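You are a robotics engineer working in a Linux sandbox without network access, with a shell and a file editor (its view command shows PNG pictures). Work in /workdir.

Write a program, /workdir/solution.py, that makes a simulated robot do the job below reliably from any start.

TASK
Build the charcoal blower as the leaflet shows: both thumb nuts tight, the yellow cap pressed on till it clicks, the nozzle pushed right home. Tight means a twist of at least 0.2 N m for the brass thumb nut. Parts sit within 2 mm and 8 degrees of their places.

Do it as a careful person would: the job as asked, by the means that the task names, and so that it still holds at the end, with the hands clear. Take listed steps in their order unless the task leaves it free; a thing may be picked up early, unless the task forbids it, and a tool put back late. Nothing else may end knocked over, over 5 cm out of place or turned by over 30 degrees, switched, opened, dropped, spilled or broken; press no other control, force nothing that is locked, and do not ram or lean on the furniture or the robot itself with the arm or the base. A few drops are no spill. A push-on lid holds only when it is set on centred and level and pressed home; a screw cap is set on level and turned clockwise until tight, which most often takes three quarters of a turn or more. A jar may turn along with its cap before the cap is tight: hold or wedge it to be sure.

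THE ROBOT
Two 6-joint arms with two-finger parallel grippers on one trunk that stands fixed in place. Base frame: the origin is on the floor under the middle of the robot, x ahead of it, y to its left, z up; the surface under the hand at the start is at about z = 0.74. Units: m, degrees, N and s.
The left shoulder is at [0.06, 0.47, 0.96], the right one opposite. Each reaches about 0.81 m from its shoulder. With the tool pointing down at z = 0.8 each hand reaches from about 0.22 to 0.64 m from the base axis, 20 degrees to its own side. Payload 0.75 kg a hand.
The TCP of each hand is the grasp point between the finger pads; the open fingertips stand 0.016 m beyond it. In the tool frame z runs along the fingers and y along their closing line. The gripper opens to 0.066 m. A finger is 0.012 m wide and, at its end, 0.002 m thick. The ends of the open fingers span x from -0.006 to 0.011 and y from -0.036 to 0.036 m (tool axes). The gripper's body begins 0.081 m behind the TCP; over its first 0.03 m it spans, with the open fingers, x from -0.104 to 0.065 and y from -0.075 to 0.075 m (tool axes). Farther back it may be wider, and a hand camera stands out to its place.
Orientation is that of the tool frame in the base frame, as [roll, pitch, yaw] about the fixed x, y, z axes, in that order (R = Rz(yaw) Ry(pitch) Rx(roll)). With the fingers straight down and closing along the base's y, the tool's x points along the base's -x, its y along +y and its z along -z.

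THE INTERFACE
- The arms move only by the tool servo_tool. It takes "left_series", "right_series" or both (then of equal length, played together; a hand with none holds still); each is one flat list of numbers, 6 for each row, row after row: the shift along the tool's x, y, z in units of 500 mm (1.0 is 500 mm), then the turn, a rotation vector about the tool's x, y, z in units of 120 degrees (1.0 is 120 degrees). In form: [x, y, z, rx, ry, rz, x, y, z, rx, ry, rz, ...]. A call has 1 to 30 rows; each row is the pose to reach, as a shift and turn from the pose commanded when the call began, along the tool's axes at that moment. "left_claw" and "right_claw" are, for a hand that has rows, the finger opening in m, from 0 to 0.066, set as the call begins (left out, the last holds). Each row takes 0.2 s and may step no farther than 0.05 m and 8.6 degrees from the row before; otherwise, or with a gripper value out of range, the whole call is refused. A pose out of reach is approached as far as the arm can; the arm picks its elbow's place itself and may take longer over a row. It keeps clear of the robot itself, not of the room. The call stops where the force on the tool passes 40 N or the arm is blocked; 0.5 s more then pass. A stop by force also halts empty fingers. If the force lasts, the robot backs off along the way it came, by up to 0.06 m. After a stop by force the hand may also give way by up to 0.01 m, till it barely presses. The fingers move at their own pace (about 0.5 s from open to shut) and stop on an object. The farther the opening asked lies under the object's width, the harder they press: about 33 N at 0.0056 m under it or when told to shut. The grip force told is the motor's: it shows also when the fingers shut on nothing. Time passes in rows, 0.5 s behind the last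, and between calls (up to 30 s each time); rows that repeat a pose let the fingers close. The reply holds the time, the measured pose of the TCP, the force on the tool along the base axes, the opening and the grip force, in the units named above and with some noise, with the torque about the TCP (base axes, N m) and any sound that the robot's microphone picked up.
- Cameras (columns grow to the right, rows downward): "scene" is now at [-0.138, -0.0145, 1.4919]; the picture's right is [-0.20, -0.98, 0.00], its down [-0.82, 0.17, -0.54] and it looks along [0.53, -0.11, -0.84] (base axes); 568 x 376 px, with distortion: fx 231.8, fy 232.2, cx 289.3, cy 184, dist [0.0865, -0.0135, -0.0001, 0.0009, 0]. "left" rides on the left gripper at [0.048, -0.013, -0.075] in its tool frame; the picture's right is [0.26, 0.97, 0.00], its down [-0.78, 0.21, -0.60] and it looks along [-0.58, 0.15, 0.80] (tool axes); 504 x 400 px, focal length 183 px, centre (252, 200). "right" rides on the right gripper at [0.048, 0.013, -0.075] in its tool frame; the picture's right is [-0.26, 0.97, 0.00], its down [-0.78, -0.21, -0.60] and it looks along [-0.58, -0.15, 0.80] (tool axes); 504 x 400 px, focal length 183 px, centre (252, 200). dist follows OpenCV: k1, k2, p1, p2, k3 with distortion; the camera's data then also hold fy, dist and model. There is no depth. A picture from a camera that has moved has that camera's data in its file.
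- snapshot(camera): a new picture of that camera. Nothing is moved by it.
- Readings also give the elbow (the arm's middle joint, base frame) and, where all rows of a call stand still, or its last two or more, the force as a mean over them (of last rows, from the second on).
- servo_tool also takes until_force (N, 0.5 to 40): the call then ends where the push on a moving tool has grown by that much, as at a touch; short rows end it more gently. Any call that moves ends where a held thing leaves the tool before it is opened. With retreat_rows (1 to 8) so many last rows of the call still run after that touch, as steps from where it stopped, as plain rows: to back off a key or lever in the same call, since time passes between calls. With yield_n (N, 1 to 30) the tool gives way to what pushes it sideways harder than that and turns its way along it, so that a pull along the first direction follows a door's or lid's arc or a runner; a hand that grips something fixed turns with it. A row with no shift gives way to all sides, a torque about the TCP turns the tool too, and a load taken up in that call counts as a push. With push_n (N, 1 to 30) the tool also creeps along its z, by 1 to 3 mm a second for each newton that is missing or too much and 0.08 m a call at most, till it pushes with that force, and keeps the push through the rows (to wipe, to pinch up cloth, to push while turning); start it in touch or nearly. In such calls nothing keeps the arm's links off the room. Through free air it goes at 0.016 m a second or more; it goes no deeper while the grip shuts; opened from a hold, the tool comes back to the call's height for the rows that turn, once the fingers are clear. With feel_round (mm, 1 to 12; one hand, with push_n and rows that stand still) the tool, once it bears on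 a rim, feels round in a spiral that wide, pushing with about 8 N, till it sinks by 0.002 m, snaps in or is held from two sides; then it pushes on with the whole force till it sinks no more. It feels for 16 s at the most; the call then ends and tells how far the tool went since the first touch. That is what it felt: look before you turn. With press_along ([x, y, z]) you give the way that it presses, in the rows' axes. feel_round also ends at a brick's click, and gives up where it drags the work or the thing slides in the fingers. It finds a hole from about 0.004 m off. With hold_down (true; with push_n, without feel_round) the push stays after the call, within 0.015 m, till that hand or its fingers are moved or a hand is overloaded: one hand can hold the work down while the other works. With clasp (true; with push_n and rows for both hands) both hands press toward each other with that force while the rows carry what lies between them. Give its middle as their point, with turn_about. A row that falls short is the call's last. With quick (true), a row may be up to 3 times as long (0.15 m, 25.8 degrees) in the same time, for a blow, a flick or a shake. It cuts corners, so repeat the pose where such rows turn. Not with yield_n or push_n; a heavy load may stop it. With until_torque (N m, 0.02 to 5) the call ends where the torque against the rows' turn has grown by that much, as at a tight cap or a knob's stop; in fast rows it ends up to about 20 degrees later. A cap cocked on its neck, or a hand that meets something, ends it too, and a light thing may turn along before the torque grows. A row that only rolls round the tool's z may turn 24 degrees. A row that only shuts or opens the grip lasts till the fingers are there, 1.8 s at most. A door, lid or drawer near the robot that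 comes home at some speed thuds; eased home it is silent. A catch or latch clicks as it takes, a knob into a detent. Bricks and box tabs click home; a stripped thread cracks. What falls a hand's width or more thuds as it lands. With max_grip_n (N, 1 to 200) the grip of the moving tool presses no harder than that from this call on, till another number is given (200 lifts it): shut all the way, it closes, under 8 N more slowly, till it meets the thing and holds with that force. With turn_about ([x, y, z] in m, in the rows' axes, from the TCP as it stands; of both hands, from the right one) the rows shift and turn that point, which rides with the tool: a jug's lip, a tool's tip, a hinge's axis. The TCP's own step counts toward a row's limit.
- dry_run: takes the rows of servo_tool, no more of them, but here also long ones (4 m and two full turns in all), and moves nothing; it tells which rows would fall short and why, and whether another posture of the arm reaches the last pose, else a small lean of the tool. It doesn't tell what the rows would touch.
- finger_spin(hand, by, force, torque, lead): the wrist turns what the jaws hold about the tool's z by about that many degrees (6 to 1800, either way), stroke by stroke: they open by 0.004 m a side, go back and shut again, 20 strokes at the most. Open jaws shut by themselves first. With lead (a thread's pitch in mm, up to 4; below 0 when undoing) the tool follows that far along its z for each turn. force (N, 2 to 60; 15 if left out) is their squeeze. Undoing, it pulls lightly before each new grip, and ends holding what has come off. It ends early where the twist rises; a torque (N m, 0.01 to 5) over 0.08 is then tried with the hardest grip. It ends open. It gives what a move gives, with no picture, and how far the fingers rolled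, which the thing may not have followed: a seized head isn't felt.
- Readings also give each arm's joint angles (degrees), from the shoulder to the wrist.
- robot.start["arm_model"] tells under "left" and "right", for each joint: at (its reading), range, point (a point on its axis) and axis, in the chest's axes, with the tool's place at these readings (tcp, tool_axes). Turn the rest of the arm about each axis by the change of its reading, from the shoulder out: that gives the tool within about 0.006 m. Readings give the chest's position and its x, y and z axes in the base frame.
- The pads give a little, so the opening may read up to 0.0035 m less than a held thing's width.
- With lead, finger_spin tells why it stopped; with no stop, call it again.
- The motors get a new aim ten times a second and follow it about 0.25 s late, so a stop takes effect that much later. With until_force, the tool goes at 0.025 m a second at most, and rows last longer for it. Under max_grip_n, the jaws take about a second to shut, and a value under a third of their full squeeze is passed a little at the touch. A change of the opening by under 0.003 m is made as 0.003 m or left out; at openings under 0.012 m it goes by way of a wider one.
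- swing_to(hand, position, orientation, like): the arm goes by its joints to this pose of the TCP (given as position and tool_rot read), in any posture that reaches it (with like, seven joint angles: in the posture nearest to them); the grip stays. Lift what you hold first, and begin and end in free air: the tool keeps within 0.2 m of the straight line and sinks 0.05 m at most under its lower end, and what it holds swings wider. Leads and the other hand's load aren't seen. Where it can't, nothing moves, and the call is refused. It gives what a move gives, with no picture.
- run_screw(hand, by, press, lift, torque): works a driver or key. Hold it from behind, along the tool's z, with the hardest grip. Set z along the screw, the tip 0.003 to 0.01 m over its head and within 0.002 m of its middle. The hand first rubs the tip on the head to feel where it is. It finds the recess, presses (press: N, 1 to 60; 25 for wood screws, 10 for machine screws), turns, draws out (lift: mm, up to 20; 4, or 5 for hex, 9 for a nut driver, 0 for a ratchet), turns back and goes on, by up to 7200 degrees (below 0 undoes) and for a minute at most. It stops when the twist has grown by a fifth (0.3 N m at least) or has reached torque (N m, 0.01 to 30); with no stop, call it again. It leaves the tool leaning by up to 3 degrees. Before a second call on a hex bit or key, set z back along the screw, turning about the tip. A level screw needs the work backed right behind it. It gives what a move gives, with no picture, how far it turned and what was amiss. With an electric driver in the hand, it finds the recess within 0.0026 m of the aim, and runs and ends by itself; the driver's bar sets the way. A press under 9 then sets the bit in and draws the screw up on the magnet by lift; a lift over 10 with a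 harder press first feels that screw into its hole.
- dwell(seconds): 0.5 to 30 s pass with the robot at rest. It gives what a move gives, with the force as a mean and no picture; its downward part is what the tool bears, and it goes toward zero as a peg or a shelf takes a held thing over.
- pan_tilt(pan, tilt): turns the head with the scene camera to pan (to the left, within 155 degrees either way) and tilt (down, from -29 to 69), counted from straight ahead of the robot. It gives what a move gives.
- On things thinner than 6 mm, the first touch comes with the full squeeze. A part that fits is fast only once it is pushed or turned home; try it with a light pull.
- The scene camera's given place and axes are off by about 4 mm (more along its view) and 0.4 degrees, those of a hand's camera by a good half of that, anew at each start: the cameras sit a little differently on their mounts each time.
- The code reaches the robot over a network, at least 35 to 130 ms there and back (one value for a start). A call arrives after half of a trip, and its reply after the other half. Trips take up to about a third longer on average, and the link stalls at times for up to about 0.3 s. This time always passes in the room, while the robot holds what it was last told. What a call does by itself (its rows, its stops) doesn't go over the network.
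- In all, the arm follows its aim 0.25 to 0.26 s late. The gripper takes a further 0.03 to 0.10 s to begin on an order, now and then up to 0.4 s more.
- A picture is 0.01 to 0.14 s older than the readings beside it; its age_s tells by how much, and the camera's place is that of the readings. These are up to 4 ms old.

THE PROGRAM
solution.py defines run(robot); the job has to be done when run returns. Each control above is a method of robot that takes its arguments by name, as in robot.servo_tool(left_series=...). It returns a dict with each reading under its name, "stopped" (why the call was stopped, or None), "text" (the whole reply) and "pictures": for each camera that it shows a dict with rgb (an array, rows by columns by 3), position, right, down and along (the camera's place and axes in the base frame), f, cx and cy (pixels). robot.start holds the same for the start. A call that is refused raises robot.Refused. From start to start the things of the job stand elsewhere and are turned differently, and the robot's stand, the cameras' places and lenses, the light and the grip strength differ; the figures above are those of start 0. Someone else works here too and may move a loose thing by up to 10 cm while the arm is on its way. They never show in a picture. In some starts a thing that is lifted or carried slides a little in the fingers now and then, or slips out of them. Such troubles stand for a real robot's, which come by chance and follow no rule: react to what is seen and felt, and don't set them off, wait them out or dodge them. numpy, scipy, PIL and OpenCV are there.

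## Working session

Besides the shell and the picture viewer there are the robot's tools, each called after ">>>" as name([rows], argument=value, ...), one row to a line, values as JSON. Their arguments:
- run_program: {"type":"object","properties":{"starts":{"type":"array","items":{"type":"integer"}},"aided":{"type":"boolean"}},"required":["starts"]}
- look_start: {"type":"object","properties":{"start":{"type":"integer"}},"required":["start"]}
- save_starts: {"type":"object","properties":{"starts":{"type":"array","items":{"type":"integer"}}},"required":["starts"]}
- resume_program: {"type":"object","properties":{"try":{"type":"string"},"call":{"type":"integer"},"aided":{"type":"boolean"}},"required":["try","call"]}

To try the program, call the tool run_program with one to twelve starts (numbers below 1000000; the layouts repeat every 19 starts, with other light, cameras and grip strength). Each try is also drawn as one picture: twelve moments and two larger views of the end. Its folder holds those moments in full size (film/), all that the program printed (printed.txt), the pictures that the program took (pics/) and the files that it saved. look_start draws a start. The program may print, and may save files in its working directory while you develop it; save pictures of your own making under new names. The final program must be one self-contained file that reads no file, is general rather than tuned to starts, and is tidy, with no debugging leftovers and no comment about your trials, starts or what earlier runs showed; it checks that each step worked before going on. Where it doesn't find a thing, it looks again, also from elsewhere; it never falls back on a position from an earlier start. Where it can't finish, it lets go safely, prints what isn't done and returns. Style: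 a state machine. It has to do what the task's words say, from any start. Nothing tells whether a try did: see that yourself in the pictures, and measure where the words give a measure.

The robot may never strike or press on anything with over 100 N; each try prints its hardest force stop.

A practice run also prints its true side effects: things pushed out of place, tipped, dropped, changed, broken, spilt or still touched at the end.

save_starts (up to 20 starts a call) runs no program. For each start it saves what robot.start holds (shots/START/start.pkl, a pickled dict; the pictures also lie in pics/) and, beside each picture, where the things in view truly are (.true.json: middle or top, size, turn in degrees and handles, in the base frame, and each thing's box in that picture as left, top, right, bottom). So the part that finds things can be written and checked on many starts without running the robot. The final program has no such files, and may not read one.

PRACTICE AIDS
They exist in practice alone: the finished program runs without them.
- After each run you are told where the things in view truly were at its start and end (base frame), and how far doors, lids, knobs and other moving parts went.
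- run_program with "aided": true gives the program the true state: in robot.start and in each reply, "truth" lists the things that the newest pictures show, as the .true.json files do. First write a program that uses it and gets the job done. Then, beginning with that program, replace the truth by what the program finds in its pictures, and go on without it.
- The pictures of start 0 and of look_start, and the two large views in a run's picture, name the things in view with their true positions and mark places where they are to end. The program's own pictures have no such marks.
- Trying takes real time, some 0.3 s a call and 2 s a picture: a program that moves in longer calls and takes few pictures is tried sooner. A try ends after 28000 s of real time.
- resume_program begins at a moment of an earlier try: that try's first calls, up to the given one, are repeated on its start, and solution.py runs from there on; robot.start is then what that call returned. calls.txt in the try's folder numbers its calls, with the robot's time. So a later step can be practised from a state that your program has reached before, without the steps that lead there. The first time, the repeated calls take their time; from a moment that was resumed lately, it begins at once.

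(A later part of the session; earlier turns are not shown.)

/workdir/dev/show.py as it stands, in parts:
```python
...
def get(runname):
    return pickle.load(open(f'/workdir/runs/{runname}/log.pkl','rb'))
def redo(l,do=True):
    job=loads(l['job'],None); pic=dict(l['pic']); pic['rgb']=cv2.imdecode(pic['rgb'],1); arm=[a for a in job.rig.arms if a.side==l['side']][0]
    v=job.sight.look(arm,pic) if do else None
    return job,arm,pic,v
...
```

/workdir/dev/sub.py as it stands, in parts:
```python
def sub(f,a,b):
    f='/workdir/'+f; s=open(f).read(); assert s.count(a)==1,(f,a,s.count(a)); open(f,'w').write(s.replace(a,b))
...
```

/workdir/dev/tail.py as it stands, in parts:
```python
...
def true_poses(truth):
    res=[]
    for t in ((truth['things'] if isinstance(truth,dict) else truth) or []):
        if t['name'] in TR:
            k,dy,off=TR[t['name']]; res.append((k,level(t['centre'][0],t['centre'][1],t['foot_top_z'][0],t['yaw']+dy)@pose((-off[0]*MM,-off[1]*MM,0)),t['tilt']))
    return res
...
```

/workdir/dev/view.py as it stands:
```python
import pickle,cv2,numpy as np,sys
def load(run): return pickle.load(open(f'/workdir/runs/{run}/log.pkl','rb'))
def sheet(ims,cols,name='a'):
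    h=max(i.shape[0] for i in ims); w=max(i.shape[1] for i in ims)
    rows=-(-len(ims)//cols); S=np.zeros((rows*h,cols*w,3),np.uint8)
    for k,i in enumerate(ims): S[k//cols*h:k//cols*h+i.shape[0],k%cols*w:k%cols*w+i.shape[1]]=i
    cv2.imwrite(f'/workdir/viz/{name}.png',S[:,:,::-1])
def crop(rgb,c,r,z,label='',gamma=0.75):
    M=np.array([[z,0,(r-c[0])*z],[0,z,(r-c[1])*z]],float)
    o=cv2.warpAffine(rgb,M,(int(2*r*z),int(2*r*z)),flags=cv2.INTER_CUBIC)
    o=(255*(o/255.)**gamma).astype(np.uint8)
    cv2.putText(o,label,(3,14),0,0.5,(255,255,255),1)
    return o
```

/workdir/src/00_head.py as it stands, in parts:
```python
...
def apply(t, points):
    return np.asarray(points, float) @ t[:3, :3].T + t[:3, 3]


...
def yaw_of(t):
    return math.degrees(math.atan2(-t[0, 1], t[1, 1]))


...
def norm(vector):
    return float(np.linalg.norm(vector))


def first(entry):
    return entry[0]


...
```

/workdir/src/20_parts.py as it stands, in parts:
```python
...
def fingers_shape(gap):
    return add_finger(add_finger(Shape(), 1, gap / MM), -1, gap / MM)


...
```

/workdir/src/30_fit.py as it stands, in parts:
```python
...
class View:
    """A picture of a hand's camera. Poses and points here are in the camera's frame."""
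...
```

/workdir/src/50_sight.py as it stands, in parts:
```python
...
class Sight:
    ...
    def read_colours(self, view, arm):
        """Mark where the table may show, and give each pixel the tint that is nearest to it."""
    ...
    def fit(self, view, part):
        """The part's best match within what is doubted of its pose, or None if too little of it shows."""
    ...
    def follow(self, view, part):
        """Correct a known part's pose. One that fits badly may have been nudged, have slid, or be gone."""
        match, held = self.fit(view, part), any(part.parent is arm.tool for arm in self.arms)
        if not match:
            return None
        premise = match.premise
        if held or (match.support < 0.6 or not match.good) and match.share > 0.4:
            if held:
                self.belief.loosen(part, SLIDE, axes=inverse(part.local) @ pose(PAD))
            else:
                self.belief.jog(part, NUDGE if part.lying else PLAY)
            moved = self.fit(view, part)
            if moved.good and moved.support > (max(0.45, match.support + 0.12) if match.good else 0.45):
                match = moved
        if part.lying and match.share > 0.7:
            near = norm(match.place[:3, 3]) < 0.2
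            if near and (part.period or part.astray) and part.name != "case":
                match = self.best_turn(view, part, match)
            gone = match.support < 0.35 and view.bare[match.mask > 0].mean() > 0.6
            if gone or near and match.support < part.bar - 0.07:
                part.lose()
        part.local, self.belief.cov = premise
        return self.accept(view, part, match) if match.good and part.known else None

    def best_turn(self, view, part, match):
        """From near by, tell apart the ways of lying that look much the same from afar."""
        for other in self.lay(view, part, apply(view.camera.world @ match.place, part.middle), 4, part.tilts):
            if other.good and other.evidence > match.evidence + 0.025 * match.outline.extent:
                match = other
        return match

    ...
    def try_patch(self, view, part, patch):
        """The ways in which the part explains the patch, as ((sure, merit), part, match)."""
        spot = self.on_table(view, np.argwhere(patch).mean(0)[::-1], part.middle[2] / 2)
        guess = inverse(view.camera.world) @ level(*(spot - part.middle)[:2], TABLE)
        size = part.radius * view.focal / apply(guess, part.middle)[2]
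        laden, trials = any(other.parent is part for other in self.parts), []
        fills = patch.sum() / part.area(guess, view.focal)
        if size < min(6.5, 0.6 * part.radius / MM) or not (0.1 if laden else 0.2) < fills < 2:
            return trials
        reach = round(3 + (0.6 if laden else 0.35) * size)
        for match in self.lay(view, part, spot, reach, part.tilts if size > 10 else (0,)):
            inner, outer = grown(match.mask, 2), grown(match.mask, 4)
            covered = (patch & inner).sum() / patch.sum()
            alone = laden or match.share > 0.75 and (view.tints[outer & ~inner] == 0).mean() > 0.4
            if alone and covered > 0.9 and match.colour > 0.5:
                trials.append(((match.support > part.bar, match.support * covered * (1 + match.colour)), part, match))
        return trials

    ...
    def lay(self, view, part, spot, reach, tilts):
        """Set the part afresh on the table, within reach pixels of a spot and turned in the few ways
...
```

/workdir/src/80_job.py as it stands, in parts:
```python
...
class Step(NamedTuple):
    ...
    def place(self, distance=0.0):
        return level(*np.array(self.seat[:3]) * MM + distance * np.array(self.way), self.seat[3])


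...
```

```bash
cd /workdir && cat dev/t_begin.py dev/tail.py dev/mk.py dev/show.py dev/b.sh dev/part.sh; cat /tmp/sub.py
```

```text
"""t_begin.py RUN.. : replay the first search in sequence"""
from show import *
from multiprocessing import Pool
def one(d):
    L=get(d)['looks']; job=loads(L[0]['job'],None); job.sight.oriented=set(); job.sight.finger_bars={a:[0.82,0.8,0.75,0.6] for a in job.rig.arms}; first={}
    for i,l in enumerate(L):
        if l['state'] not in('begin','search') or i>15: break
        old=loads(l['job'],None)
        for a,b in zip(job.rig.arms,old.rig.arms):
            T=pose_at(a.side,b.q); a.take({a.side+'_finger_gap':b.gap,a.side+'_ft_force':[0,0,0],a.side+'_moment':[0,0,0],a.side+'_position':T[:3,3],a.side+'_tool_rot':Rotation.from_matrix(T[:3,:3]).as_euler('xyz',degrees=True)})
        pic=dict(l['pic']); pic['rgb']=cv2.imdecode(pic['rgb'],1); arm=[a for a in job.rig.arms if a.side==l['side']][0]
        job.sight.look(arm,pic)
        if arm.camera in job.sight.oriented: first.setdefault(arm.side[0],i)
    TP=[t for l in L[:i] for t in true_poses(l['truth'])]
    e=[min(norm(T[:2,3]-p.world[:2,3]) for k,T,_ in TP if k==p.name)*1000 for p in job.parts if p.known]
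    return f"{d[-3:]} {first} worst {max(e):.0f} missing {[p.name for p in job.parts if not p.known]} was {[p.name for p in loads(L[i]['job'],None).parts if not p.known]} waist {[round(float(a.linkage.errors[0]),1) for a in job.rig.arms]}"
ds=[d.split('/')[-1] for r in sys.argv[1:] for d in sorted(glob.glob(f'/workdir/runs/{r}*'))]
for s in Pool(2).imap(one,ds): print(s,flush=True)

# ======== DEV TAIL
import pickle,io,base64,zlib,time,traceback,json
np.set_printoptions(linewidth=200,suppress=True,precision=2)
TR={'blue blower case':('case',90,(6,-25)),'blower side plate':('plate',90,(-6,-7.5)),'fan wheel':('fan',0,(0,0)),'red crank gear':('red gear',0,(0,0)),'cream double gear':('cream gear',0,(0,0)),'blower crank':('crank',0,(24.5,0)),'blower nozzle':('nozzle',0,(44,0)),'brass thumb nut':('nut',0,(0,0)),'yellow crank cap':('cap',0,(0,0)),'bronze bush':('bush',0,(0,0))}
class Dev: n=0; truth=None; out=None; looks=[]; job=None; checks=[]; clock=0; calls=[]
def say(*a):
    print(f'[{Dev.n}]',*a,file=Dev.out); Dev.out.flush()
class Spy:
    def __init__(s,r): s.r=r; s.start=r.start; s.Refused=r.Refused
    def __getattr__(s,k):
        def f(**kw):
            rep=getattr(s.r,k)(**kw); Dev.n+=1
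            if 'clock' in rep: Dev.clock=rep['clock']
            if k=='snapshot': Dev.truth=rep.get('truth')
            else: Dev.calls.append((Dev.n,k,{a:b for a,b in kw.items() if 'series' not in a},{a:b for a,b in rep.items() if a not in('pictures','truth')}))
            extra=[l for l in rep['text'].split('\n') if not l.startswith(('left','right','clock','chest','head','truth'))] if k!='snapshot' else []
            if rep.get('stopped') or k not in('servo_tool','snapshot','swing_to') or 'feel_round' in kw or any(w in rep['text'] for w in('sound','heard','click','thud')): say(k,' '.join(extra)[:400])
            return rep
        return f
def dumps(job):
    b=io.BytesIO(); P=pickle.Pickler(b); shapes={id(p.shape):p.name for p in job.parts}; surf={id(p.surface):p.name for p in job.parts}
    def pid(o):
        if isinstance(o,type) and globals().get(o.__name__) is o and o.__module__==Job.__module__: return ('c',o.__name__)
        if o is job.rig.robot: return ('r',)
        if id(o) in shapes: return ('s',shapes[id(o)])
        if id(o) in surf: return ('u',surf[id(o)])
        if isinstance(o,Match): return ('m',)
        if o is ANY_WAY: return ('a',)
        if isinstance(o,Kind): return ('k',o.name)
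    P.persistent_id=pid; P.dump(job); return b.getvalue()
FRESHPARTS={}
def loads(data,robot):
    U=pickle.Unpickler(io.BytesIO(data)); K={e[0]:e[1] for e in KIT}
    U.persistent_load=lambda p: globals()[p[1]] if p[0]=='c' else robot if p[0]=='r' else K[p[1]]() if p[0]=='s' else K[p[1]]().surface() if p[0]=='u' else ANY_WAY if p[0]=='a' else [k for k in KIT if k.name==p[1]][0] if p[0]=='k' else None
    job=U.load(); job.idle_twist=getattr(job,'idle_twist',0.1)
    if not hasattr(job.sight,'finger_bars'): job.sight.finger_bars={a:[0.82,0.8,0.75,0.6][n:] for a,n in job.sight.looks.items()}
    if not hasattr(job.sight,'oriented'): job.sight.oriented={a.camera for a in job.rig.arms}
    if not hasattr(job.sight,'width'): job.sight.width=None
    for p,k in zip(job.parts,KIT):
        fresh=FRESHPARTS.setdefault(k.name,None) or Part(k); FRESHPARTS[k.name]=fresh; p.middle,p.radius=fresh.middle,fresh.radius; p.bar=min(p.bar,k.bar)
        if not hasattr(p,'kind'): p.kind,p.astray,p.hint,p.bar=k,p.bar<0.65,None,k.bar
    return job
def true_poses(truth):
    res=[]
    for t in ((truth['things'] if isinstance(truth,dict) else truth) or []):
        if t['name'] in TR:
            k,dy,off=TR[t['name']]; res.append((k,level(t['centre'][0],t['centre'][1],t['foot_top_z'][0],t['yaw']+dy)@pose((-off[0]*MM,-off[1]*MM,0)),t['tilt']))
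    return res
def errs(job,parts,truth):
    TP=true_poses(truth); o=[]
    for p in parts:
        c=[(T,tl) for k,T,tl in TP if k==p.name]
        if not c: o.append(p.name[:5]); continue
        T,tl=min(c,key=lambda e:norm(e[0][:3,3]-p.world[:3,3])); d=(p.world[:3,3]-T[:3,3])*1000
        o.append(f"{p.name[:5]}:{d[0]:.0f},{d[1]:.0f},{d[2]:.0f}"+(f",{wrap(yaw_of(p.world)-yaw_of(T),p.period):.0f}d" if p.period else '')+(f",t{tl}" if tl else ''))
    return ' '.join(o)
def install():
    _look=Sight.look
    def look(self,arm,picture,*a,**k):
        job=Dev.job; was={p:p.known for p in self.parts}; blob=dumps(job)
        v=_look(self,arm,picture,*a,**k)
        Dev.looks.append(dict(n=Dev.n,side=arm.side,state=job.state,job=blob,truth=Dev.truth,pic={k:(cv2.imencode('.png',np.asarray(x))[1] if k=='rgb' else x) for k,x in picture.items()}))
        say(' look',len(Dev.looks)-1,arm.side[0],*[('+' if p.known else '-')+p.name for p in was if was[p]!=p.known],'|',errs(job,[p for p in was if p.match and (norm(p.centre-arm.pose[:3,3])<0.13 or not was[p])],Dev.truth))
        return v
    Sight.look=look
    _settle=Arm.settle
    def settle(self,target,point=np.zeros(3),*a,**k):
        n=Dev.n; r=_settle(self,target,point,*a,**k); d=(apply(self.pose,point)-apply(target,point))*1000
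        if not r: say('  settle failed',Dev.n-n,d,np.degrees(twist_between(self.pose,target)[3:]),self.q.round())
        return r
    Arm.settle=settle
    _take=Hands.take
    def take(self,g,*a,**k):
        say('take',g.part.name,g.arm.side,'lean',g.lean,'askew',round(g.askew(g.part.world)),'rough'*g.rough,g.part.world[:2,3]); r=_take(self,g,*a,**k); say('  gap',round(g.arm.gap*1000,1),'of',round(g.width*1000,1)); return r
    Hands.take=take
    _off=Job.advance
    def advance(self):
        st=self.state; g=self.grip; d=self.done; _off(self)
        if st in('line_up','enter','slide_on','check','screw','tighten','press','push_home') and g:
            b=self.named(STEPS[d].base)[0]; o=((inverse(b.world)@g.part.world)[:3,3]-self.seat[:3,3])*1000
            say('  off',o.round(1),'yaw',round(wrap(yaw_of(g.part.world)-yaw_of(b.world@self.seat),g.part.period or 1e-6),1),'tilt',round(tilt_of(g.part.world),1))
    Job.advance=advance
def run(robot):
    Dev.out=open('out.txt','w'); Dev.looks=[]; Dev.checks=[]; Dev.calls=[]; Dev.n=0; spy=Spy(robot); Dev.truth=robot.start.get('truth'); t0=time.time(); install()
    globals()['print']=lambda *a,**k: __import__('builtins').print(*a,**k) if 'file' in k else say('>>',*a,*([traceback.format_exc()[-700:]] if __import__('sys').exc_info()[0] not in(None,Setback) else []))
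    if RESUME: Dev.n,data=pickle.loads(zlib.decompress(base64.b64decode(RESUME))); job=loads(data,spy)
    else: job=Job(spy)
    Dev.job=job
    try:
        if 'experiment' in globals(): experiment(job)
        while job.state:
            Dev.checks.append((Dev.n,job.state,dumps(job))); say('==',job.state,f't={Dev.clock:.0f}')
            job.advance()
    except Exception: say(traceback.format_exc()[-1200:])
    Dev.checks.append((Dev.n,'end',dumps(job)))
    say('done real',round(time.time()-t0),'sim',round(Dev.clock),'looks',len(Dev.looks))
    pickle.dump(dict(looks=Dev.looks,checks=Dev.checks,calls=Dev.calls),open('log.pkl','wb'))
"""mk.py [final] | [RUN CALL] [-x experiment.py]"""
import sys,glob,pickle,zlib,base64
open("/workdir/solution.py","w").write("def run(robot): print(\"build failed\")\n")
a=sys.argv[1:]; src=''.join(open(f).read()+('\n' if i else '\n') for i,f in enumerate(sorted(glob.glob('/workdir/src/*.py')))).rstrip()+'\n'
if a!=['final']:
    x=''
    if '-x' in a: i=a.index('-x'); x=open(a[i+1]).read(); a=a[:i]
    r=None
    if a:
        C=pickle.load(open(f'/workdir/runs/{a[0]}/log.pkl','rb'))['checks']; n,st,d=[c for c in C if c[0]==int(a[1])][-1]; print(n,st); r=base64.b64encode(zlib.compress(pickle.dumps((n,d))))
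    src+=open('/workdir/dev/tail.py').read()+f'\nRESUME={r!r}\n'+x
compile(src,'s','exec'); open('/workdir/solution.py','w').write(src)
"""show.py RUN look... : re-run looks offline and draw the outlines"""
from lib import *
import glob
import builtins
_t=open('/workdir/dev/tail.py').read(); _run=run; exec(_t); 
def get(runname):
    return pickle.load(open(f'/workdir/runs/{runname}/log.pkl','rb'))
def redo(l,do=True):
    job=loads(l['job'],None); pic=dict(l['pic']); pic['rgb']=cv2.imdecode(pic['rgb'],1); arm=[a for a in job.rig.arms if a.side==l['side']][0]
    v=job.sight.look(arm,pic) if do else None
    return job,arm,pic,v
def draw(job,arm,v,focus=None,r=70,z=3,label='',dots=True):
    outs=[]
    for p in job.parts:
        if p.known and dots:
            pl=inverse(arm.camera.world)@p.world
            if pl[2,3]>0.02: outs.append(Outline(v,p.shape,pl,job.sight.screens(v,p)).search(1.5))
    c=np.array([252,200.]) if focus is None else v.project(apply(inverse(arm.camera.world),focus))
    return overlay(v,outs,c,r,z,label)
if __name__=='__main__':
    a=sys.argv[1:]; opt=dict(x.split('=') for x in a if '=' in x); a=[x for x in a if '=' not in x]; L=get(a[0])['looks']; ims=[]
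    for i in a[1:]:
        job,arm,pic,v=redo(L[int(i)]); f=opt.get('f'); r=float(opt.get('r',90))
        print(i,*[f'{p.name}:s{p.match.support:.2f},c{p.match.colour:.2f},h{p.match.share:.2f},u{p.match.surprise:.1f}' for p in job.parts if p.match and norm(p.centre-arm.pose[:3,3])<0.13])
        if f=='all': ims.append(draw(job,arm,v,None,252,1,i,opt.get('d','1')=='1')[52:452]); continue
        focus=min(job.named(f.replace('_',' ')),key=lambda p:norm(p.centre-arm.pose[:3,3])).centre if f else apply(arm.pose,(0.004,0,0.02))
        ims.append(draw(job,arm,v,focus,r,float(opt.get('w',420))/2/r,i,opt.get('d','1')=='1'))
    sheet(ims,min(len(ims),int(opt.get('c',3))))
python3 /workdir/dev/brief.py "$@" | sed 's/ sf//g; s/ <line_up@[0-9]*>/ ^/g; s/ {[a-z_]*: [a-z ]* has slipped in fingers.}//g; s/<recover@/<r@/g; s/<search@/<s@/g' | grep -v '^ *$' | grep -v "done real"
#!/bin/bash
# part.sh RUN from to [names regex] : the log between two call numbers, with only some parts' errors
awk -v a=$2 -v b=$3 '{n=substr($1,2)+0} n>=a&&n<=b' /workdir/runs/$1*/out.txt | python3 -c "
import sys,re
k=sys.argv[1]
for l in sys.stdin:
    l=l.rstrip().replace('red g:','red:')
    if ' look ' in l:
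        h,t=l.split('|'); l=h+' '.join(w for w in t.split() if re.match(k,w))
    print(l[:150])" "${4:-.}"
def sub(f,a,b):
    f='/workdir/'+f; s=open(f).read(); assert s.count(a)==1,(f,a,s.count(a)); open(f,'w').write(s.replace(a,b))
def between(f,a,b,new):
    f='/workdir/'+f; s=open(f).read(); i=s.index(a); j=s.index(b,i) if b else len(s); open(f,'w').write(s[:i]+new+s[j:])
```

```bash
cd /workdir && cat dev/lib.py | head -80; head -60 runs/051_start187/out.txt | cut -c1-220
```

```text
import sys,glob,pickle; sys.path.insert(0,'/workdir/dev')
from view import *
for f in sorted(glob.glob('/workdir/src/*.py')): exec(compile(open(f).read(),f,'exec'))
np.set_printoptions(linewidth=200,suppress=True)
TR={'blue blower case':('case',90,(6,-25)),'blower side plate':('plate',90,(-6,-7.5)),'fan wheel':('fan',0,(0,0)),'red crank gear':('red',0,(0,0)),'cream double gear':('cream',0,(0,0)),'blower crank':('crank',0,(24.5,0)),'blower nozzle':('nozzle',0,(44,0)),'brass thumb nut':('nut',0,(0,0)),'yellow crank cap':('cap',0,(0,0)),'bronze bush':('bush',0,(0,0))}
def things(t): return t['things'] if isinstance(t,dict) else t
def truepose(t):
    k,dy,off=TR[t['name']]; return k,level(t['centre'][0],t['centre'][1],t['foot_top_z'][0],t['yaw']+dy)@pose((-off[0]*MM,-off[1]*MM,0))
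def camT(p):
    R=np.array([p['right'],p['down'],p['along']]).T; u,_,v=np.linalg.svd(R); return pose(p['position'],u@v)
def overlay(view,outs,c=None,r=None,z=3,label=''):
    px=np.vstack([o.pixels for o in outs]+[np.zeros((0,2))])
    if c is None: c=(px.min(0)+px.max(0))/2
    if r is None: r=(px.max(0)-px.min(0)).max()/2+8; z=z/r
    im=np.ascontiguousarray(crop(view.rgb,c,r,z,label))
    for o in outs:
        for p,w,f in zip(o.pixels,o.contrast,o.offset):
            q=((p-c+r)*z*16).round().astype(int)
            cv2.circle(im,tuple(map(int,q)),12,(0,255,0) if w>6 and abs(f)<0.7 else (255,0,255),-1,cv2.LINE_AA,4)
    return im
def plot(series,w=380,h=230,label=''):
    im=np.full((h,w,3),255,np.uint8); allv=np.concatenate([np.array(s) for s in series]); lo,hi=allv.min(0),allv.max(0)
    for s,c in zip(series,[(0,0,220),(220,0,0),(0,150,0),(0,0,0),(200,0,200)]):
        p=((np.array(s)-lo)/(hi-lo+1e-9)*[w-10,-(h-30)]+[5,h-5]).astype(np.int32); cv2.polylines(im,[p],False,c,1,cv2.LINE_AA)
    cv2.putText(im,f'{label} x{lo[0]:.1f}..{hi[0]:.1f} y{lo[1]:.2f}..{hi[1]:.2f}',(3,14),0,0.45,(0,0,0)); return im
[0] == begin t=0
[0]  look 0 l +case +fan +nut +nut +cap | case:-2,-10,-0,90d fan:6,-5,0,-2d nut:-0,3,0 nut:-1,-2,-0 cap:-4,-0,-0
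[0]  look 1 r +crank | crank:-7,-5,-0,-1d
[2] == search t=12
[4]  look 2 r +nozzle +cream gear | nozzl:-4,-8,-0,-2d cream:-4,-2,0,-2d
[8]  look 3 l +red gear | red g:-3,-4,-0,-0d
[10]  look 4 l +plate | plate:3,-6,0,-1d
[12]  look 5 l | 
[14]  look 6 l | 
[16]  look 7 l +bush | bush:-0,-5,-0
[18]  look 8 l | 
[20]  look 9 l | 
[24]  look 10 r | 
[26]  look 11 r | 
[28]  look 12 r | 
[30]  look 13 r | 
[32]  look 14 r | 
[34]  look 15 r | 
[36]  look 16 r | 
[36] == take_stock t=74
[36] == clear_way t=74
[36] take cap left lean 0 askew -3  [0.36 0.01]
[40]  look 17 l | red g:-1,-5,-0,-1d cap:-1,-3,0
[43]  look 18 l | red g:-1,-5,-0,-1d nut:-1,-3,-0 cap:-1,-3,0
[46]   gap 20.8 of 22.2
[49]  look 19 l | nut:-0,-2,0 nut:-0,-3,-0 cap:1,-3,0
[54]  look 20 l | nut:-0,-2,0 nut:-0,-3,-0 cap:1,-3,-0
[54] == take_stock t=100
[54] == clear_way t=100
[54] take nut left lean 0 askew 1  [0.4  0.11]
[56]  look 21 l | nut:-0,-3,-0 cap:1,-2,0 bush:0,-4,0
[60]  look 22 l | nut:-0,-3,-0 cap:1,-2,0 bush:1,-4,0
[63]   gap 23.2 of 25.4
[66]  look 23 l | fan:2,-4,-0,-0d nut:1,-2,0 cap:1,-2,0
[71]  look 24 l | fan:2,-4,-0,-0d nut:1,-2,0 cap:1,-2,0
[71] == take_stock t=122
[71] == clear_way t=122
[71] take red gear right lean 12 askew -20  [ 0.43 -0.01]
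[75]  look 25 r | red g:-1,-5,-0,-1d
[80]  look 26 r | crank:-2,-5,0,-0d red g:-1,-5,-0,-1d
[83]   gap 15.5 of 16.2
[86]  look 27 r | crank:-2,-5,0,-0d red g:-1,-4,-0,-1d cream:-3,-5,-0,-1d
[91]  look 28 r | crank:-2,-5,0,-0d red g:-1,-4,-0,-1d cream:-3,-5,-0,-1d
[91] == take_stock t=153
[91] == clear_way t=153
[91] take bush left lean 0 askew -3  [0.47 0.09]
[95]  look 29 l | bush:0,-4,0
[97]  look 30 l | case:-0,-5,0,92d bush:1,-4,0
[99]   gap 14.9 of 16.0
[102]  look 31 l | fan:2,-4,-0,-0d nut:1,-2,-0 cap:1,-2,0 bush:1,-3,-0
[107]  look 32 l | fan:2,-4,-0,-0d nut:1,-2,0 cap:1,-2,0 bush:1,-3,0
[107] == take_stock t=180
[107] == clear_way t=180
[107] >> Setback in clear_way: the plate can't be got at.
[107] == recover t=180
[110]  look 33 l | cap:1,-2,0 bush:1,-3,0
[110] == take_stock t=186
[110] == search t=186
[112]  look 34 l +plate | plate:2,-6,0,-1d
[112] == take_stock t=189
```

```bash
cd /workdir/dev && cat > t_case.py <<'E'
"""t_case.py RUN.. : the case's support in the first looks"""
from show import *
from multiprocessing import Pool
def one(d):
    L=get(d)['looks']; o=[]
    for i,l in enumerate(L[:26]):
        job,arm,pic,v=redo(l,False)
        if not job.case.known: continue
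        s=job.sight; view=View(pic); view.camera, view.explained = arm.camera, np.zeros(view.rgb.shape[:2], bool)
        view.hands = [(fingers_shape(a.gap), a.tool) for a in s.arms]; s.read_colours(view,arm)
        m=s.fit(view,job.case)
        if m and m.share>0.7: o.append(f'{m.support:.2f}/{norm(m.place[:3,3]):.2f}')
    return d[-3:]+' '+' '.join(o)
ds=[d.split('/')[-1] for r in sys.argv[1:] for d in sorted(glob.glob(f'/workdir/runs/{r}*'))]
for s in Pool(2).imap(one,ds): print(s,flush=True)
E
time python3 t_case.py 051 050
```

```text
185 0.82/0.31 0.73/0.56 0.75/0.45 0.75/0.34
186 0.78/0.41 0.64/0.56 0.66/0.45 0.77/0.53 0.83/0.31 0.79/0.37 0.79/0.35 0.70/0.29 0.69/0.28 0.68/0.33
187 0.57/0.51 0.52/0.29 0.52/0.59 0.50/0.47 0.58/0.32 0.51/0.33 0.53/0.30
188 0.80/0.32 0.72/0.54 0.75/0.44 0.75/0.56
189 0.78/0.32 0.69/0.56 0.70/0.45 0.73/0.31 0.72/0.29 0.70/0.34
190 0.81/0.32 0.74/0.54 0.76/0.44 0.74/0.55 0.74/0.41 0.79/0.32
191 0.81/0.29 0.71/0.51 0.76/0.47 0.73/0.59 0.79/0.32 0.75/0.30
192 0.72/0.32 0.78/0.55 0.79/0.44 0.66/0.40 0.77/0.24 0.69/0.33 0.68/0.34 0.76/0.20
193 0.78/0.27 0.73/0.50 0.73/0.48 0.74/0.38
194 0.71/0.31 0.74/0.56 0.75/0.44 0.65/0.33 0.65/0.34
195 0.79/0.28 0.70/0.51 0.75/0.47 0.74/0.59 0.78/0.35
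196 0.81/0.31 0.62/0.57 0.65/0.45 0.64/0.36 0.83/0.26
173 0.77/0.31 0.72/0.53 0.78/0.44 0.77/0.55 0.72/0.40 0.79/0.24 0.75/0.32 0.74/0.34 0.80/0.20
174 0.78/0.27 0.67/0.50 0.64/0.48 0.68/0.38 0.68/0.39 0.67/0.41
175 0.70/0.31 0.64/0.57 0.64/0.45 0.67/0.33 0.68/0.34 0.73/0.23
176 0.74/0.29 0.62/0.51 0.55/0.47 0.56/0.59 0.58/0.35
177 0.26/0.32 0.78/0.52 0.53/0.43 0.74/0.56 0.24/0.30 0.31/0.39 0.27/0.32
178 0.76/0.47 0.74/0.53 0.83/0.30 0.81/0.32 0.79/0.31 0.77/0.34
179 0.64/0.34 0.71/0.36 0.79/0.27 0.59/0.50 0.59/0.43
180 0.80/0.35 0.85/0.26 0.74/0.34
181 0.73/0.37 0.65/0.56 0.65/0.45 0.72/0.54 0.75/0.33 0.73/0.26 0.71/0.24 0.67/0.31 0.68/0.32
182 0.70/0.51 0.80/0.28 0.68/0.60 0.70/0.47 0.79/0.24 0.79/0.24
183 0.70/0.54 0.75/0.56 0.78/0.45 0.78/0.27 0.77/0.19
184 0.31/0.58 0.84/0.28 0.77/0.50 0.67/0.46 0.68/0.59 0.70/0.33 0.67/0.31 0.67/0.36
real	1m29.308s
user	2m49.410s
sys	0m1.689s
```

```bash
cd /workdir && cp -r src dev/old/src_ctx8 && PYTHONPATH=/tmp python3 - <<'E'
from sub import *
f='src/50_sight.py'
sub(f,'''            if near and (part.period or part.astray) and part.name != "case":
                match = self.best_turn(view, part, match)
''','''            if part.name != "case" and near and (part.period or part.astray):
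                match = self.best_turn(view, part, match, 4)
            elif part.name == "case" and match.support < 0.62 and not self.laden(part):
                match = self.best_turn(view, part, match, 20)
''')
sub(f,'''    def best_turn(self, view, part, match):
        """From near by, tell apart the ways of lying that look much the same from afar."""
        for other in self.lay(view, part, apply(view.camera.world @ match.place, part.middle), 4, part.tilts):
''','''    def laden(self, part):
        return any(other.parent is part for other in self.parts)

    def best_turn(self, view, part, match, reach):
        """Tell apart the ways of lying that may have looked much the same at first."""
        for other in self.lay(view, part, apply(view.camera.world @ match.place, part.middle), reach, part.tilts):
''')
sub(f,'''        laden, trials = any(other.parent is part for other in self.parts), []
''','''        laden, trials = self.laden(part), []
''')
sub(f,'''        for match in self.lay(view, part, spot, reach, part.tilts if size > 10 else (0,)):
            inner, outer''','''        matches = list(self.lay(view, part, spot, reach, part.tilts if size > 10 else (0,)))
        top = max((match.support for match in matches if match.colour > 0.5 and match.share > 0.5), default=0)
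        for match in matches:
            inner, outer''')
sub(f,'''            if alone and covered > 0.9 and match.colour > 0.5:
''','''            if alone and covered > 0.9 and match.colour > 0.5 and match.support > top - 0.1:
''')
E
cd dev && sed -i 's/    return f"{d\[-3:\]} {first} worst/    cy=[round(wrap(yaw_of(job.case.world)-yaw_of(T))) for k,T,_ in TP if k=="case"][-1:]\n    return f"{d[-3:]} caseyaw {cy} {first} worst/' t_begin.py && time python3 t_begin.py 051 050
```

```text
185 caseyaw [0] {'r': 2, 'l': 9} worst 5 missing [] was [] waist [0.2, 0.3]
186 caseyaw [0] {'r': 1, 'l': 3} worst 6 missing [] was [] waist [0.1, -0.3]
187 caseyaw [0] {'l': 3, 'r': 10} worst 8 missing [] was [] waist [0.0, 0.3]
188 caseyaw [0] {'r': 2, 'l': 10} worst 5 missing [] was [] waist [0.3, -0.5]
189 caseyaw [0] {'r': 3, 'l': 10} worst 6 missing [] was [] waist [-0.4, -1.1]
190 caseyaw [1] {'r': 2, 'l': 11} worst 6 missing ['nozzle'] was ['nozzle'] waist [0.0, 0.5]
191 caseyaw [0] {'l': 0, 'r': 4} worst 5 missing [] was [] waist [0.4, 1.2]
192 caseyaw [0] {'r': 2, 'l': 9} worst 6 missing [] was [] waist [-1.1, -0.4]
193 caseyaw [1] {'r': 5, 'l': 11} worst 13 missing ['red gear', 'nut'] was ['red gear', 'nut'] waist [-0.2, 1.0]
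194 caseyaw [0] {'r': 4, 'l': 11} worst 4 missing [] was [] waist [0.2, 0.3]
195 caseyaw [0] {'l': 0, 'r': 3} worst 3 missing [] was [] waist [0.1, -0.2]
196 caseyaw [-1] {'r': 4, 'l': 11} worst 9 missing [] was [] waist [-0.3, 0.8]
173 caseyaw [0] {'r': 2, 'l': 10} worst 8 missing [] was [] waist [-1.2, -0.4]
174 caseyaw [0] {'r': 5, 'l': 11} worst 4 missing ['plate', 'nut'] was ['plate'] waist [-0.7, 0.4]
175 caseyaw [0] {'r': 2, 'l': 9} worst 6 missing [] was [] waist [0.1, 0.2]
176 caseyaw [0] {'l': 3, 'r': 11} worst 3 missing [] was [] waist [0.1, -0.2]
177 caseyaw [-1] {'l': 2, 'r': 4} worst 8 missing [] was ['bush'] waist [-0.5, 0.8]
178 caseyaw [1] {'r': 3, 'l': 10} worst 15 missing [] was [] waist [1.2, 0.6]
179 caseyaw [0] {'l': 0, 'r': 2} worst 11 missing ['nozzle'] was ['nozzle'] waist [1.7, -0.1]
180 caseyaw [1] {'r': 4, 'l': 10} worst 8 missing [] was [] waist [-0.2, -1.2]
181 caseyaw [1] {'r': 1, 'l': 3} worst 15 missing [] was [] waist [1.0, -1.0]
182 caseyaw [0] {'l': 0, 'r': 1} worst 6 missing [] was [] waist [-0.2, -0.6]
183 caseyaw [0] {'l': 0, 'r': 1} worst 7 missing [] was [] waist [0.2, -0.1]
184 caseyaw [0] {'l': 0, 'r': 3} worst 8 missing [] was [] waist [-0.4, 1.0]
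real	5m6.465s
user	9m58.257s
sys	0m2.702s
```

```bash
cd /workdir && grep -n "nozz" runs/051_start190/out.txt | cut -c1-200 | head -60; cat runs/051_start190/printed.txt | head -30
```

```text
337:[719]  look 176 r +nozzle | nozzl:5,8,0,1d
340:[719] take nozzle right lean 45 askew 39 rough [ 0.68 -0.15]
341:[721]  look 177 r | nozzl:5,7,0,1d
342:[726]  look 178 r | nozzl:5,7,0,1d
344:[738] >> Setback in fetch: the fingers missed the nozzle.
399:[843]  look 224 r +nozzle | nozzl:4,8,0,1d
402:[843] >> Setback in fetch: the nozzle can't be got at.
441:[916]  look 256 r +nozzle | nozzl:4,6,0,-0d
444:[916] >> Setback in fetch: the nozzle can't be got at.
485:[993]  look 290 r +nozzle | nozzl:4,7,0,1d
488:[993] >> Setback in fetch: the nozzle can't be got at.
490:[995] >> Not done: the nozzle.
```

```bash
cd /workdir/dev && python3 - <<'E'
from show import *
L=get('051_start190')['looks']
last=None
for i,l in enumerate(L):
    for k,T,tl in true_poses(l['truth']):
        if k=='nozzle':
            s=(tuple((T[:3,3]*1000).round()),round(yaw_of(T)),tl)
            if s!=last: print(i,l['n'],l['side'],l['state'],s)
            last=s
E
python3 - <<'E'
import pickle
for c in pickle.load(open('/workdir/runs/051_start190/log.pkl','rb'))['calls']:
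    if 719<=c[0]<=740: print(c[0],c[1],c[2],c[3].get('right_position'),c[3].get('right_tool_rot'),c[3].get('right_finger_gap'),c[3].get('stopped'))
E
cd /workdir; sed -n 325,350p runs/051_start190/out.txt | cut -c1-160; cd dev; python3 show.py 051_start190 0 1 176 177 178 179 f=all c=3
```

```text
0 0 left begin ((np.float64(678.0), np.float64(-159.0), np.float64(740.0)), -80, 0)
179 741 right recover ((np.float64(715.0), np.float64(-114.0), np.float64(740.0)), -92, 0)
720 servo_tool {'right_claw': 0.066} [0.6638, -0.2434, 0.8299] [179.2, 44.7, -115.2] 0.066 None
722 servo_tool {'right_claw': 0.066} [0.6742, -0.2218, 0.8022] [-179.5, 44.7, -114.0] 0.066 None
723 servo_tool {} [0.6769, -0.2201, 0.8031] [-179.5, 45.2, -114.6] 0.066 None
724 servo_tool {} [0.6726, -0.2188, 0.7995] [178.9, 44.8, -115.1] 0.066 None
725 servo_tool {} [0.6752, -0.2204, 0.8003] [179.8, 44.7, -114.9] 0.066 None
727 servo_tool {} [0.6832, -0.2064, 0.7818] [180.0, 44.7, -114.6] 0.066 None
728 servo_tool {} [0.6869, -0.2032, 0.7816] [-179.6, 45.0, -114.9] 0.066 None
729 servo_tool {} [0.6865, -0.202, 0.7815] [-179.9, 45.0, -114.5] 0.066 None
730 servo_tool {} [0.6862, -0.2018, 0.781] [-179.6, 44.9, -114.6] 0.066 None
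731 servo_tool {} [0.686, -0.202, 0.7812] [-179.8, 44.9, -114.7] 0.066 None
732 servo_tool {} [0.6862, -0.2022, 0.7812] [-179.7, 44.9, -114.7] 0.066 None
733 servo_tool {} [0.6858, -0.2027, 0.7809] [-179.7, 44.8, -114.5] 0.066 None
734 servo_tool {} [0.6856, -0.2028, 0.7811] [-179.9, 44.8, -114.6] 0.066 None
735 servo_tool {} [0.6856, -0.2027, 0.7811] [179.9, 44.9, -114.8] 0.066 None
736 servo_tool {} [0.6856, -0.2028, 0.781] [179.9, 44.9, -114.8] 0.066 None
737 servo_tool {} [0.6861, -0.2025, 0.781] [-180.0, 45.1, -115.0] 0.066 None
738 servo_tool {'right_claw': 0.0} [0.6832, -0.1995, 0.7762] [179.1, 44.5, -115.4] 0.0 None
739 servo_tool {'right_claw': 0.012} [0.6785, -0.1993, 0.7672] [178.4, 43.6, -115.5] 0.012 None
740 servo_tool {} [0.669, -0.201, 0.7944] [176.3, 41.6, -116.6] 0.012 None
[693]  look 164 l | 
[695]  look 165 l | 
[697]  look 166 l | 
[699]  look 167 l | 
[701]  look 168 l | 
[703]  look 169 l | 
[707]  look 170 r | 
[709]  look 171 r | 
[711]  look 172 r | 
[713]  look 173 r | 
[715]  look 174 r | 
[717]  look 175 r | 
[719]  look 176 r +nozzle | nozzl:5,8,0,1d
[719] == take_stock t=1082
[719] == fetch t=1082
[719] take nozzle right lean 45 askew 39 rough [ 0.68 -0.15]
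[721]  look 177 r | nozzl:5,7,0,1d
[726]  look 178 r | nozzl:5,7,0,1d
[737]   settle failed 10 [ 1.37 -0.48  2.22] [-0.33  0.44 -0.16] [ 14.  67.  42.  47.  49. -76.]
[738] >> Setback in fetch: the fingers missed the nozzle.
[738] == recover t=1107
[741]  look 179 r | 
[741] == take_stock t=1110
[741] == search t=1110
[743]  look 180 r | 
[745]  look 181 r | 
0
1
176
177 nozzle:s0.64,c0.58,h0.99,u1.5
178 nozzle:s0.67,c0.52,h1.00,u0.8
179
```

View /workdir/viz/a.png

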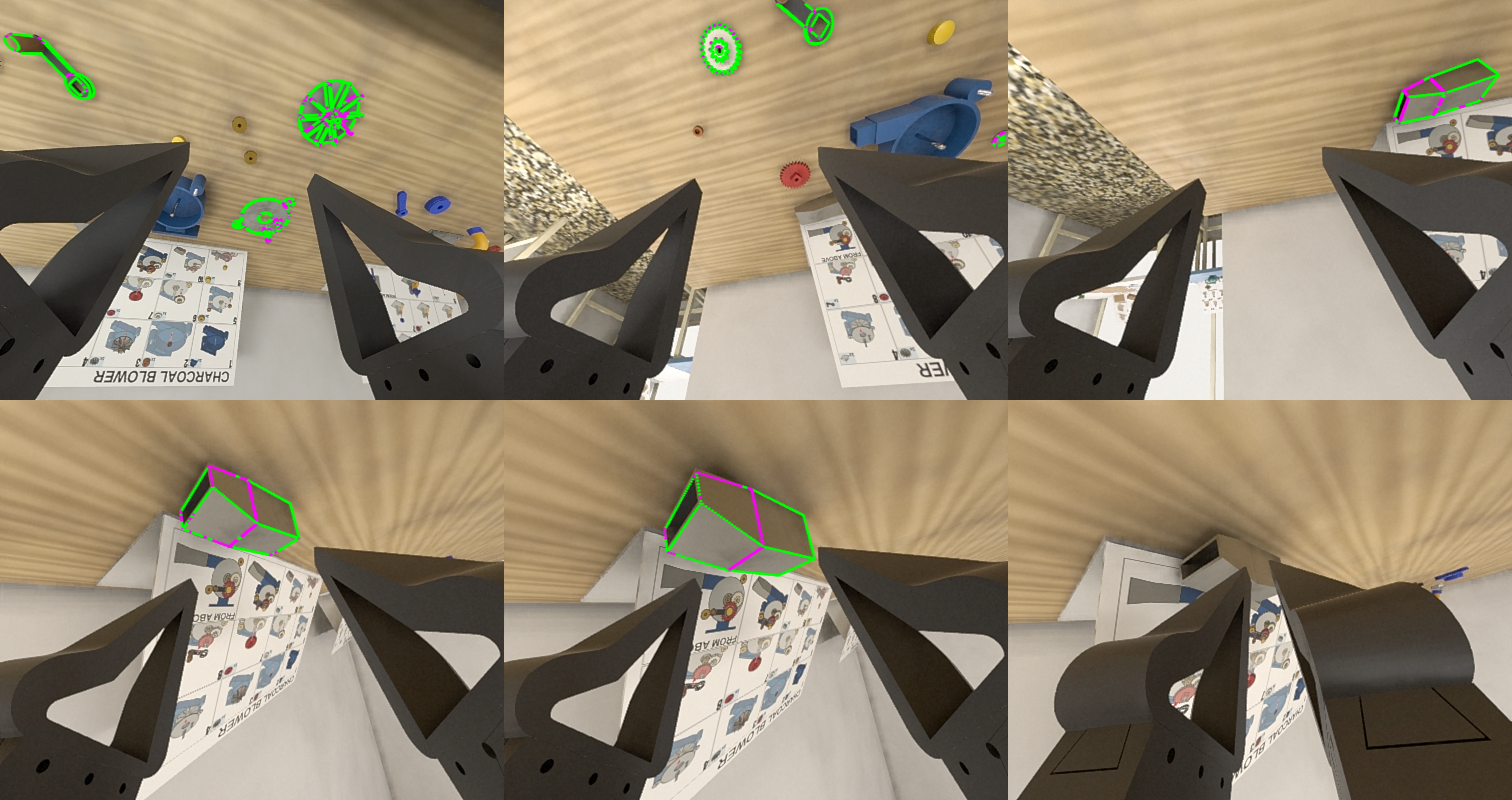

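```bash
cd /workdir && for f in runs/04[0-9]*/out.txt runs/05*/out.txt; do grep -A14 "take nozzle.*rough" $f | grep -E "take nozzle|gap|Setback|settle" | tr '\n' ' ' | cut -c1-260 | sed "s|^|$(echo $f | cut -d/ -f2) |"; done | grep -v '^$'; echo; for f in runs/04[0-9]*/out.txt runs/05*/out.txt; do n=$(echo $f | sed 's/.*start//; s|/.*||'); echo "$((n%19)) $n $(grep -m1 '+nozzle' $f | cut -d' ' -f1-4) $(grep -m1 'take nozzle' $f | cut -d' ' -f2-)"; done | sort -n | awk '$0~/\[ ?0\.(5[89]|6|7)/'
```

```text
040_start128 [632] take nozzle right lean 12 askew -31 rough [ 0.68 -0.32] [643]   gap 34.5 of 35.0 [662]   gap 29.7 of 31.8 
045_start152 [769] take nozzle right lean 45 askew 39 rough [ 0.69 -0.15] [778]   gap 34.7 of 35.0 [787] take nozzle right lean 12 askew -77  [ 0.54 -0.33] [794]   gap 33.9 of 35.0 
047_start172 [940] take nozzle right lean 12 askew 33 rough [ 0.62 -0.35] [950]   gap 34.2 of 35.0 [952] >> Setback in fetch: the nozzle has slipped in the fingers. [955] take nozzle right lean 0 askew -2 rough [ 0.6  -0.35] [969]   gap 34.9 of 35.0 [977] take nozzle right
051_start190 [719] take nozzle right lean 45 askew 39 rough [ 0.68 -0.15] [737]   settle failed 10 [ 1.37 -0.48  2.22] [-0.33  0.44 -0.16] [ 14.  67.  42.  47.  49. -76.] [738] >> Setback in fetch: the fingers missed the nozzle. 

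0 152 [769]  look 183 take nozzle right lean 45 askew 39 rough [ 0.69 -0.15]
0 190 [719]  look 176 take nozzle right lean 45 askew 39 rough [ 0.68 -0.15]
1 134 [12]  look 6 take nozzle right lean 12 askew 71  [ 0.62 -0.35]
1 153 [0]  look 1 take nozzle right lean 12 askew 71  [ 0.63 -0.35]
1 172 [4]  look 2 take nozzle right lean 12 askew 71  [ 0.62 -0.35]
1 191 [8]  look 3 take nozzle right lean 12 askew 71  [ 0.62 -0.35]
3 155 [0]  look 1 take nozzle right lean 0 askew 52  [ 0.61 -0.46]
3 174 [0]  look 1 take nozzle right lean 0 askew 53  [ 0.61 -0.47]
3 193 [0]  look 1 take nozzle right lean 0 askew 53  [ 0.62 -0.46]
5 138 [0]  look 1 take nozzle right lean 12 askew -54  [ 0.61 -0.33]
5 157 [0]  look 1 take nozzle right lean 12 askew -54  [ 0.61 -0.33]
5 176 [0]  look 1 take nozzle right lean 12 askew -54  [ 0.61 -0.33]
5 195 [0]  look 1 take nozzle right lean 12 askew -54  [ 0.61 -0.33]
6 139 [0]  look 1 take nozzle right lean 0 askew 16  [ 0.58 -0.36]
6 158 [0]  look 1 take nozzle right lean 0 askew 16  [ 0.58 -0.36]
6 196 [0]  look 1 take nozzle right lean 0 askew 17  [ 0.58 -0.36]
8 141 [0]  look 1 take nozzle right lean 22 askew 26  [ 0.62 -0.1 ]
8 160 [0]  look 1 take nozzle right lean 22 askew 26  [ 0.61 -0.1 ]
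8 179 [40]  look 18 take nozzle right lean 22 askew 28  [ 0.62 -0.1 ]
10 162 [0]  look 1 take nozzle right lean 0 askew 36  [ 0.58 -0.26]
11 125 [0]  look 1 take nozzle right lean 12 askew 28  [ 0.6  -0.28]
11 144 [833]  look 198 take nozzle right lean 12 askew 28  [ 0.6  -0.28]
11 163 [0]  look 1 take nozzle right lean 12 askew 28  [ 0.6  -0.28]
11 182 [0]  look 1 take nozzle right lean 12 askew 28  [ 0.6  -0.28]
12 126 [0]  look 1 take nozzle right lean 12 askew -8  [ 0.61 -0.36]
12 145 [0]  look 1 take nozzle right lean 12 askew -8  [ 0.61 -0.36]
12 164 [0]  look 1 take nozzle right lean 12 askew -8  [ 0.6  -0.37]
12 183 [0]  look 1 take nozzle right lean 12 askew -7  [ 0.61 -0.36]
13 127 [0]  look 1 take nozzle right lean 22 askew 7  [ 0.63 -0.1 ]
13 146 [0]  look 1 take nozzle right lean 22 askew 7  [ 0.63 -0.11]
13 165 [0]  look 1 take nozzle right lean 22 askew 7  [ 0.63 -0.1 ]
13 184 [0]  look 1 take nozzle right lean 22 askew 7  [ 0.62 -0.1 ]
14 128 [0]  look 1 take nozzle right lean 12 askew -31 rough [ 0.68 -0.32]
14 147 [8]  look 3 take nozzle right lean 22 askew -69  [ 0.68 -0.33]
14 166 [36]  look 15 take nozzle right lean 22 askew -69  [ 0.67 -0.34]
14 185 [0]  look 1 take nozzle right lean 22 askew -69  [ 0.68 -0.33]
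15 148 [0]  look 1 take nozzle right lean 22 askew 47  [ 0.64 -0.19]
15 167 [0]  look 1 take nozzle right lean 12 askew 47  [ 0.64 -0.19]
15 186 [0]  look 1 take nozzle right lean 12 askew 47  [ 0.64 -0.19]
16 149 [0]  look 1 take nozzle right lean 12 askew 27  [ 0.59 -0.24]
16 168 [0]  look 1 take nozzle right lean 12 askew 27  [ 0.59 -0.25]
17 131 [0]  look 1 take nozzle right lean 12 askew -98  [ 0.58 -0.41]
17 150 [0]  look 1 take nozzle right lean 12 askew -98  [ 0.58 -0.41]
17 169 [0]  look 1 take nozzle right lean 12 askew 85  [ 0.59 -0.35]
17 188 [0]  look 1 take nozzle right lean 12 askew 85  [ 0.58 -0.35]
18 132 [0]  look 1 take nozzle right lean 12 askew -28  [ 0.58 -0.21]
18 189 [10]  look 4 take nozzle right lean 12 askew -27  [ 0.58 -0.22]
```

```bash
cd /workdir/dev && cat why.py; cat t_disc.py | head -40
```

```text
from show import *
r,call,name=sys.argv[1],int(sys.argv[2]),sys.argv[3].replace('_',' ')
r=glob.glob('/workdir/runs/'+r.replace('_','_start'))[0].split('/')[-1]
job=loads([c for c in get(r)['checks'] if c[0]<=call and c[1]=='fetch'][-1][2],None)
c=[p for p in job.named(name) if p.lying][0]; print(c.world[:2,3],yaw_of(c.world),tilt_of(c.world)); P=job.planner; pts=P.obstacles(c)
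for arm in job.rig.arms: print(arm.side,arm.linkage.errors[:6].round(1),(arm.linkage.errors[6:]*1000).round(1))
rows=[]
for h in HANDLES[name]:
  for arm in job.rig.arms:
    for f in h.facings:
        for lean in (0,12,22,30,38,45,52,60,68):
            g=Grip(arm,c,h,f,lean); tool=c.world@g.tool; q=arm.joints_for(tool)
            m=np.minimum(q-JOINT_RANGE[:,0],JOINT_RANGE[:,1]-q)-np.array([5, 1.5, 8, 8, 10, 8]); qa=arm.joints_for(backed_off(tool, APPROACH)); ma=(np.minimum(qa-JOINT_RANGE[:,0],JOINT_RANGE[:,1]-qa)-1)
            room = min(P.clearance(backed_off(tool, d), g.opening, pts) for d in (0, APPROACH / 2, APPROACH))
            if abs(g.askew(c.world))<140: rows.append((min(m.min(),ma.min()),arm.side[0],np.round(h.spot),f,lean,q.round(),m.argmin(),round(ma.min(),1),'ask',round(g.askew(c.world)),'own',round(P.clearance(tool, g.opening, apply(c.world, c.surface))*1000,1),'room',round(room*1000),'low',round((apply(tool, hand_shape(g.opening).corners)[:, 2].min()-TABLE)*1000,1),'cost',round(P.cost(g,c.world,pts),1)))
for x in sorted(rows,key=lambda x:-x[0])[:int(sys.argv[4])]: print(round(x[0],1),*x[1:])
print(P.parking(c,job.work_zone()))
"""features of all trials of discovery, with all parts lost"""
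from show import *
import lib
from multiprocessing import Pool
def one(r):
    out=[]; L=get(r)['looks']
    sel=[i for i,l in enumerate(L) if l['state'] in('begin','search')][:16]+[i for i,l in enumerate(L) if l['state'] in('clear_way','draw_case')][::3]
    for i in sel:
        l=L[i]; job=loads(l['job'],None); pic=dict(l['pic']); pic['rgb']=cv2.imdecode(pic['rgb'],1); arm=[a for a in job.rig.arms if a.side==l['side']][0]
        if arm.held: continue
        S=job.sight; TP=true_poses(l['truth'])
        for p in job.parts: p.known=False
        S.discover=lambda v:None; view=S.look(arm,pic)
        for tint in {p.tints[0] for p in job.parts}:
            patches=cv2.morphologyEx(((view.tints==tint)&view.table).astype(np.uint8),cv2.MORPH_OPEN,np.ones((3,3)))
            count,labels,stats,centres=cv2.connectedComponentsWithStats(patches)
            for k in range(1,count):
                for part in [p for j,p in enumerate(job.parts) if p.tints[0]==tint and j!=8]:
                    patch=labels==k; centre=centres[k]
                    into=inverse(view.camera.world); spot=S.on_table(view,centre,part.middle[2]/2); guess=into@level(*(spot-part.middle)[:2],TABLE)
                    scale=view.focal/apply(guess,part.middle)[2]; ratio=patch.sum()/part.area(guess,view.focal)
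                    if not 0.2<ratio<2.0 or part.radius*scale<4.5: continue
                    reach=round(3+0.35*part.radius*scale)
                    gs=first_guesses(view,part,S.screens(view),guess,part.period/2,reach) or [guess]
                    found=view.camera.world@gs[0]; part.local=level(*S.on_table(view,view.project(gs[0][:3,3]))[:2],TABLE,yaw_of(found))
                    S.belief.reset(part,spread(np.array([15,15,0.2]),np.array([0.2,0.2,4.0]))); m=S.fit(view,part)
                    if not m: continue
                    ar=[cv2.dilate(m.mask,np.ones((n,n)))>0 for n in(5,9)]; ring=ar[1]&~ar[0]
                    pr=(cv2.dilate(patch.astype(np.uint8),np.ones((5,5)))>0)&~patch
                    w=view.camera.world@m.place; c=apply(w,part.middle); d=c-view.camera.world[:3,3]
                    near=sorted([(norm(apply(T,[p for p in job.parts if p.name==n][0].middle)[:2]-c[:2]),n,T) for n,T,_ in TP],key=first)
                    same=[e for e in near if e[1]==part.name]
                    out.append(dict(r=r[-3:],i=i,k=(tint,k),name=part.name,sup=m.support,col=m.colour,share=m.share,cov=(patch&ar[0]).sum()/patch.sum(),apart=(view.tints[ring]==0).mean() if ring.any() else 0,
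                      whole=view.table[pr].mean(),dist=norm(d),elev=math.degrees(math.asin(-d[2]/norm(d))),px=part.radius*scale,near=near[0][1] if near else None,nd=near[0][0] if near else 9,
                      err=same[0][0] if same else 9,dyaw=wrap(yaw_of(w)-yaw_of(same[0][2]),part.period or 1e-6) if same else 0,pos=c[:2],ratio=ratio))
    return out
if __name__=='__main__':
    rs=[d.split('/')[-1] for a in sys.argv[1:] for d in sorted(glob.glob(f'/workdir/runs/{a}*'))]
    pickle.dump(sum(Pool(2).map(one,rs,1),[]),open('/tmp/disc.pkl','wb'))
```

```bash
cd /workdir/dev && python3 show.py 051_start190 2 3 4 5 6 7 8 9 10 11 12 13 f=all c=4 d=0
```

```text
2
3 red gear:s0.77,c0.99,h0.99,u0.3
4
5
6
7
8
9
10
11
12
13
```

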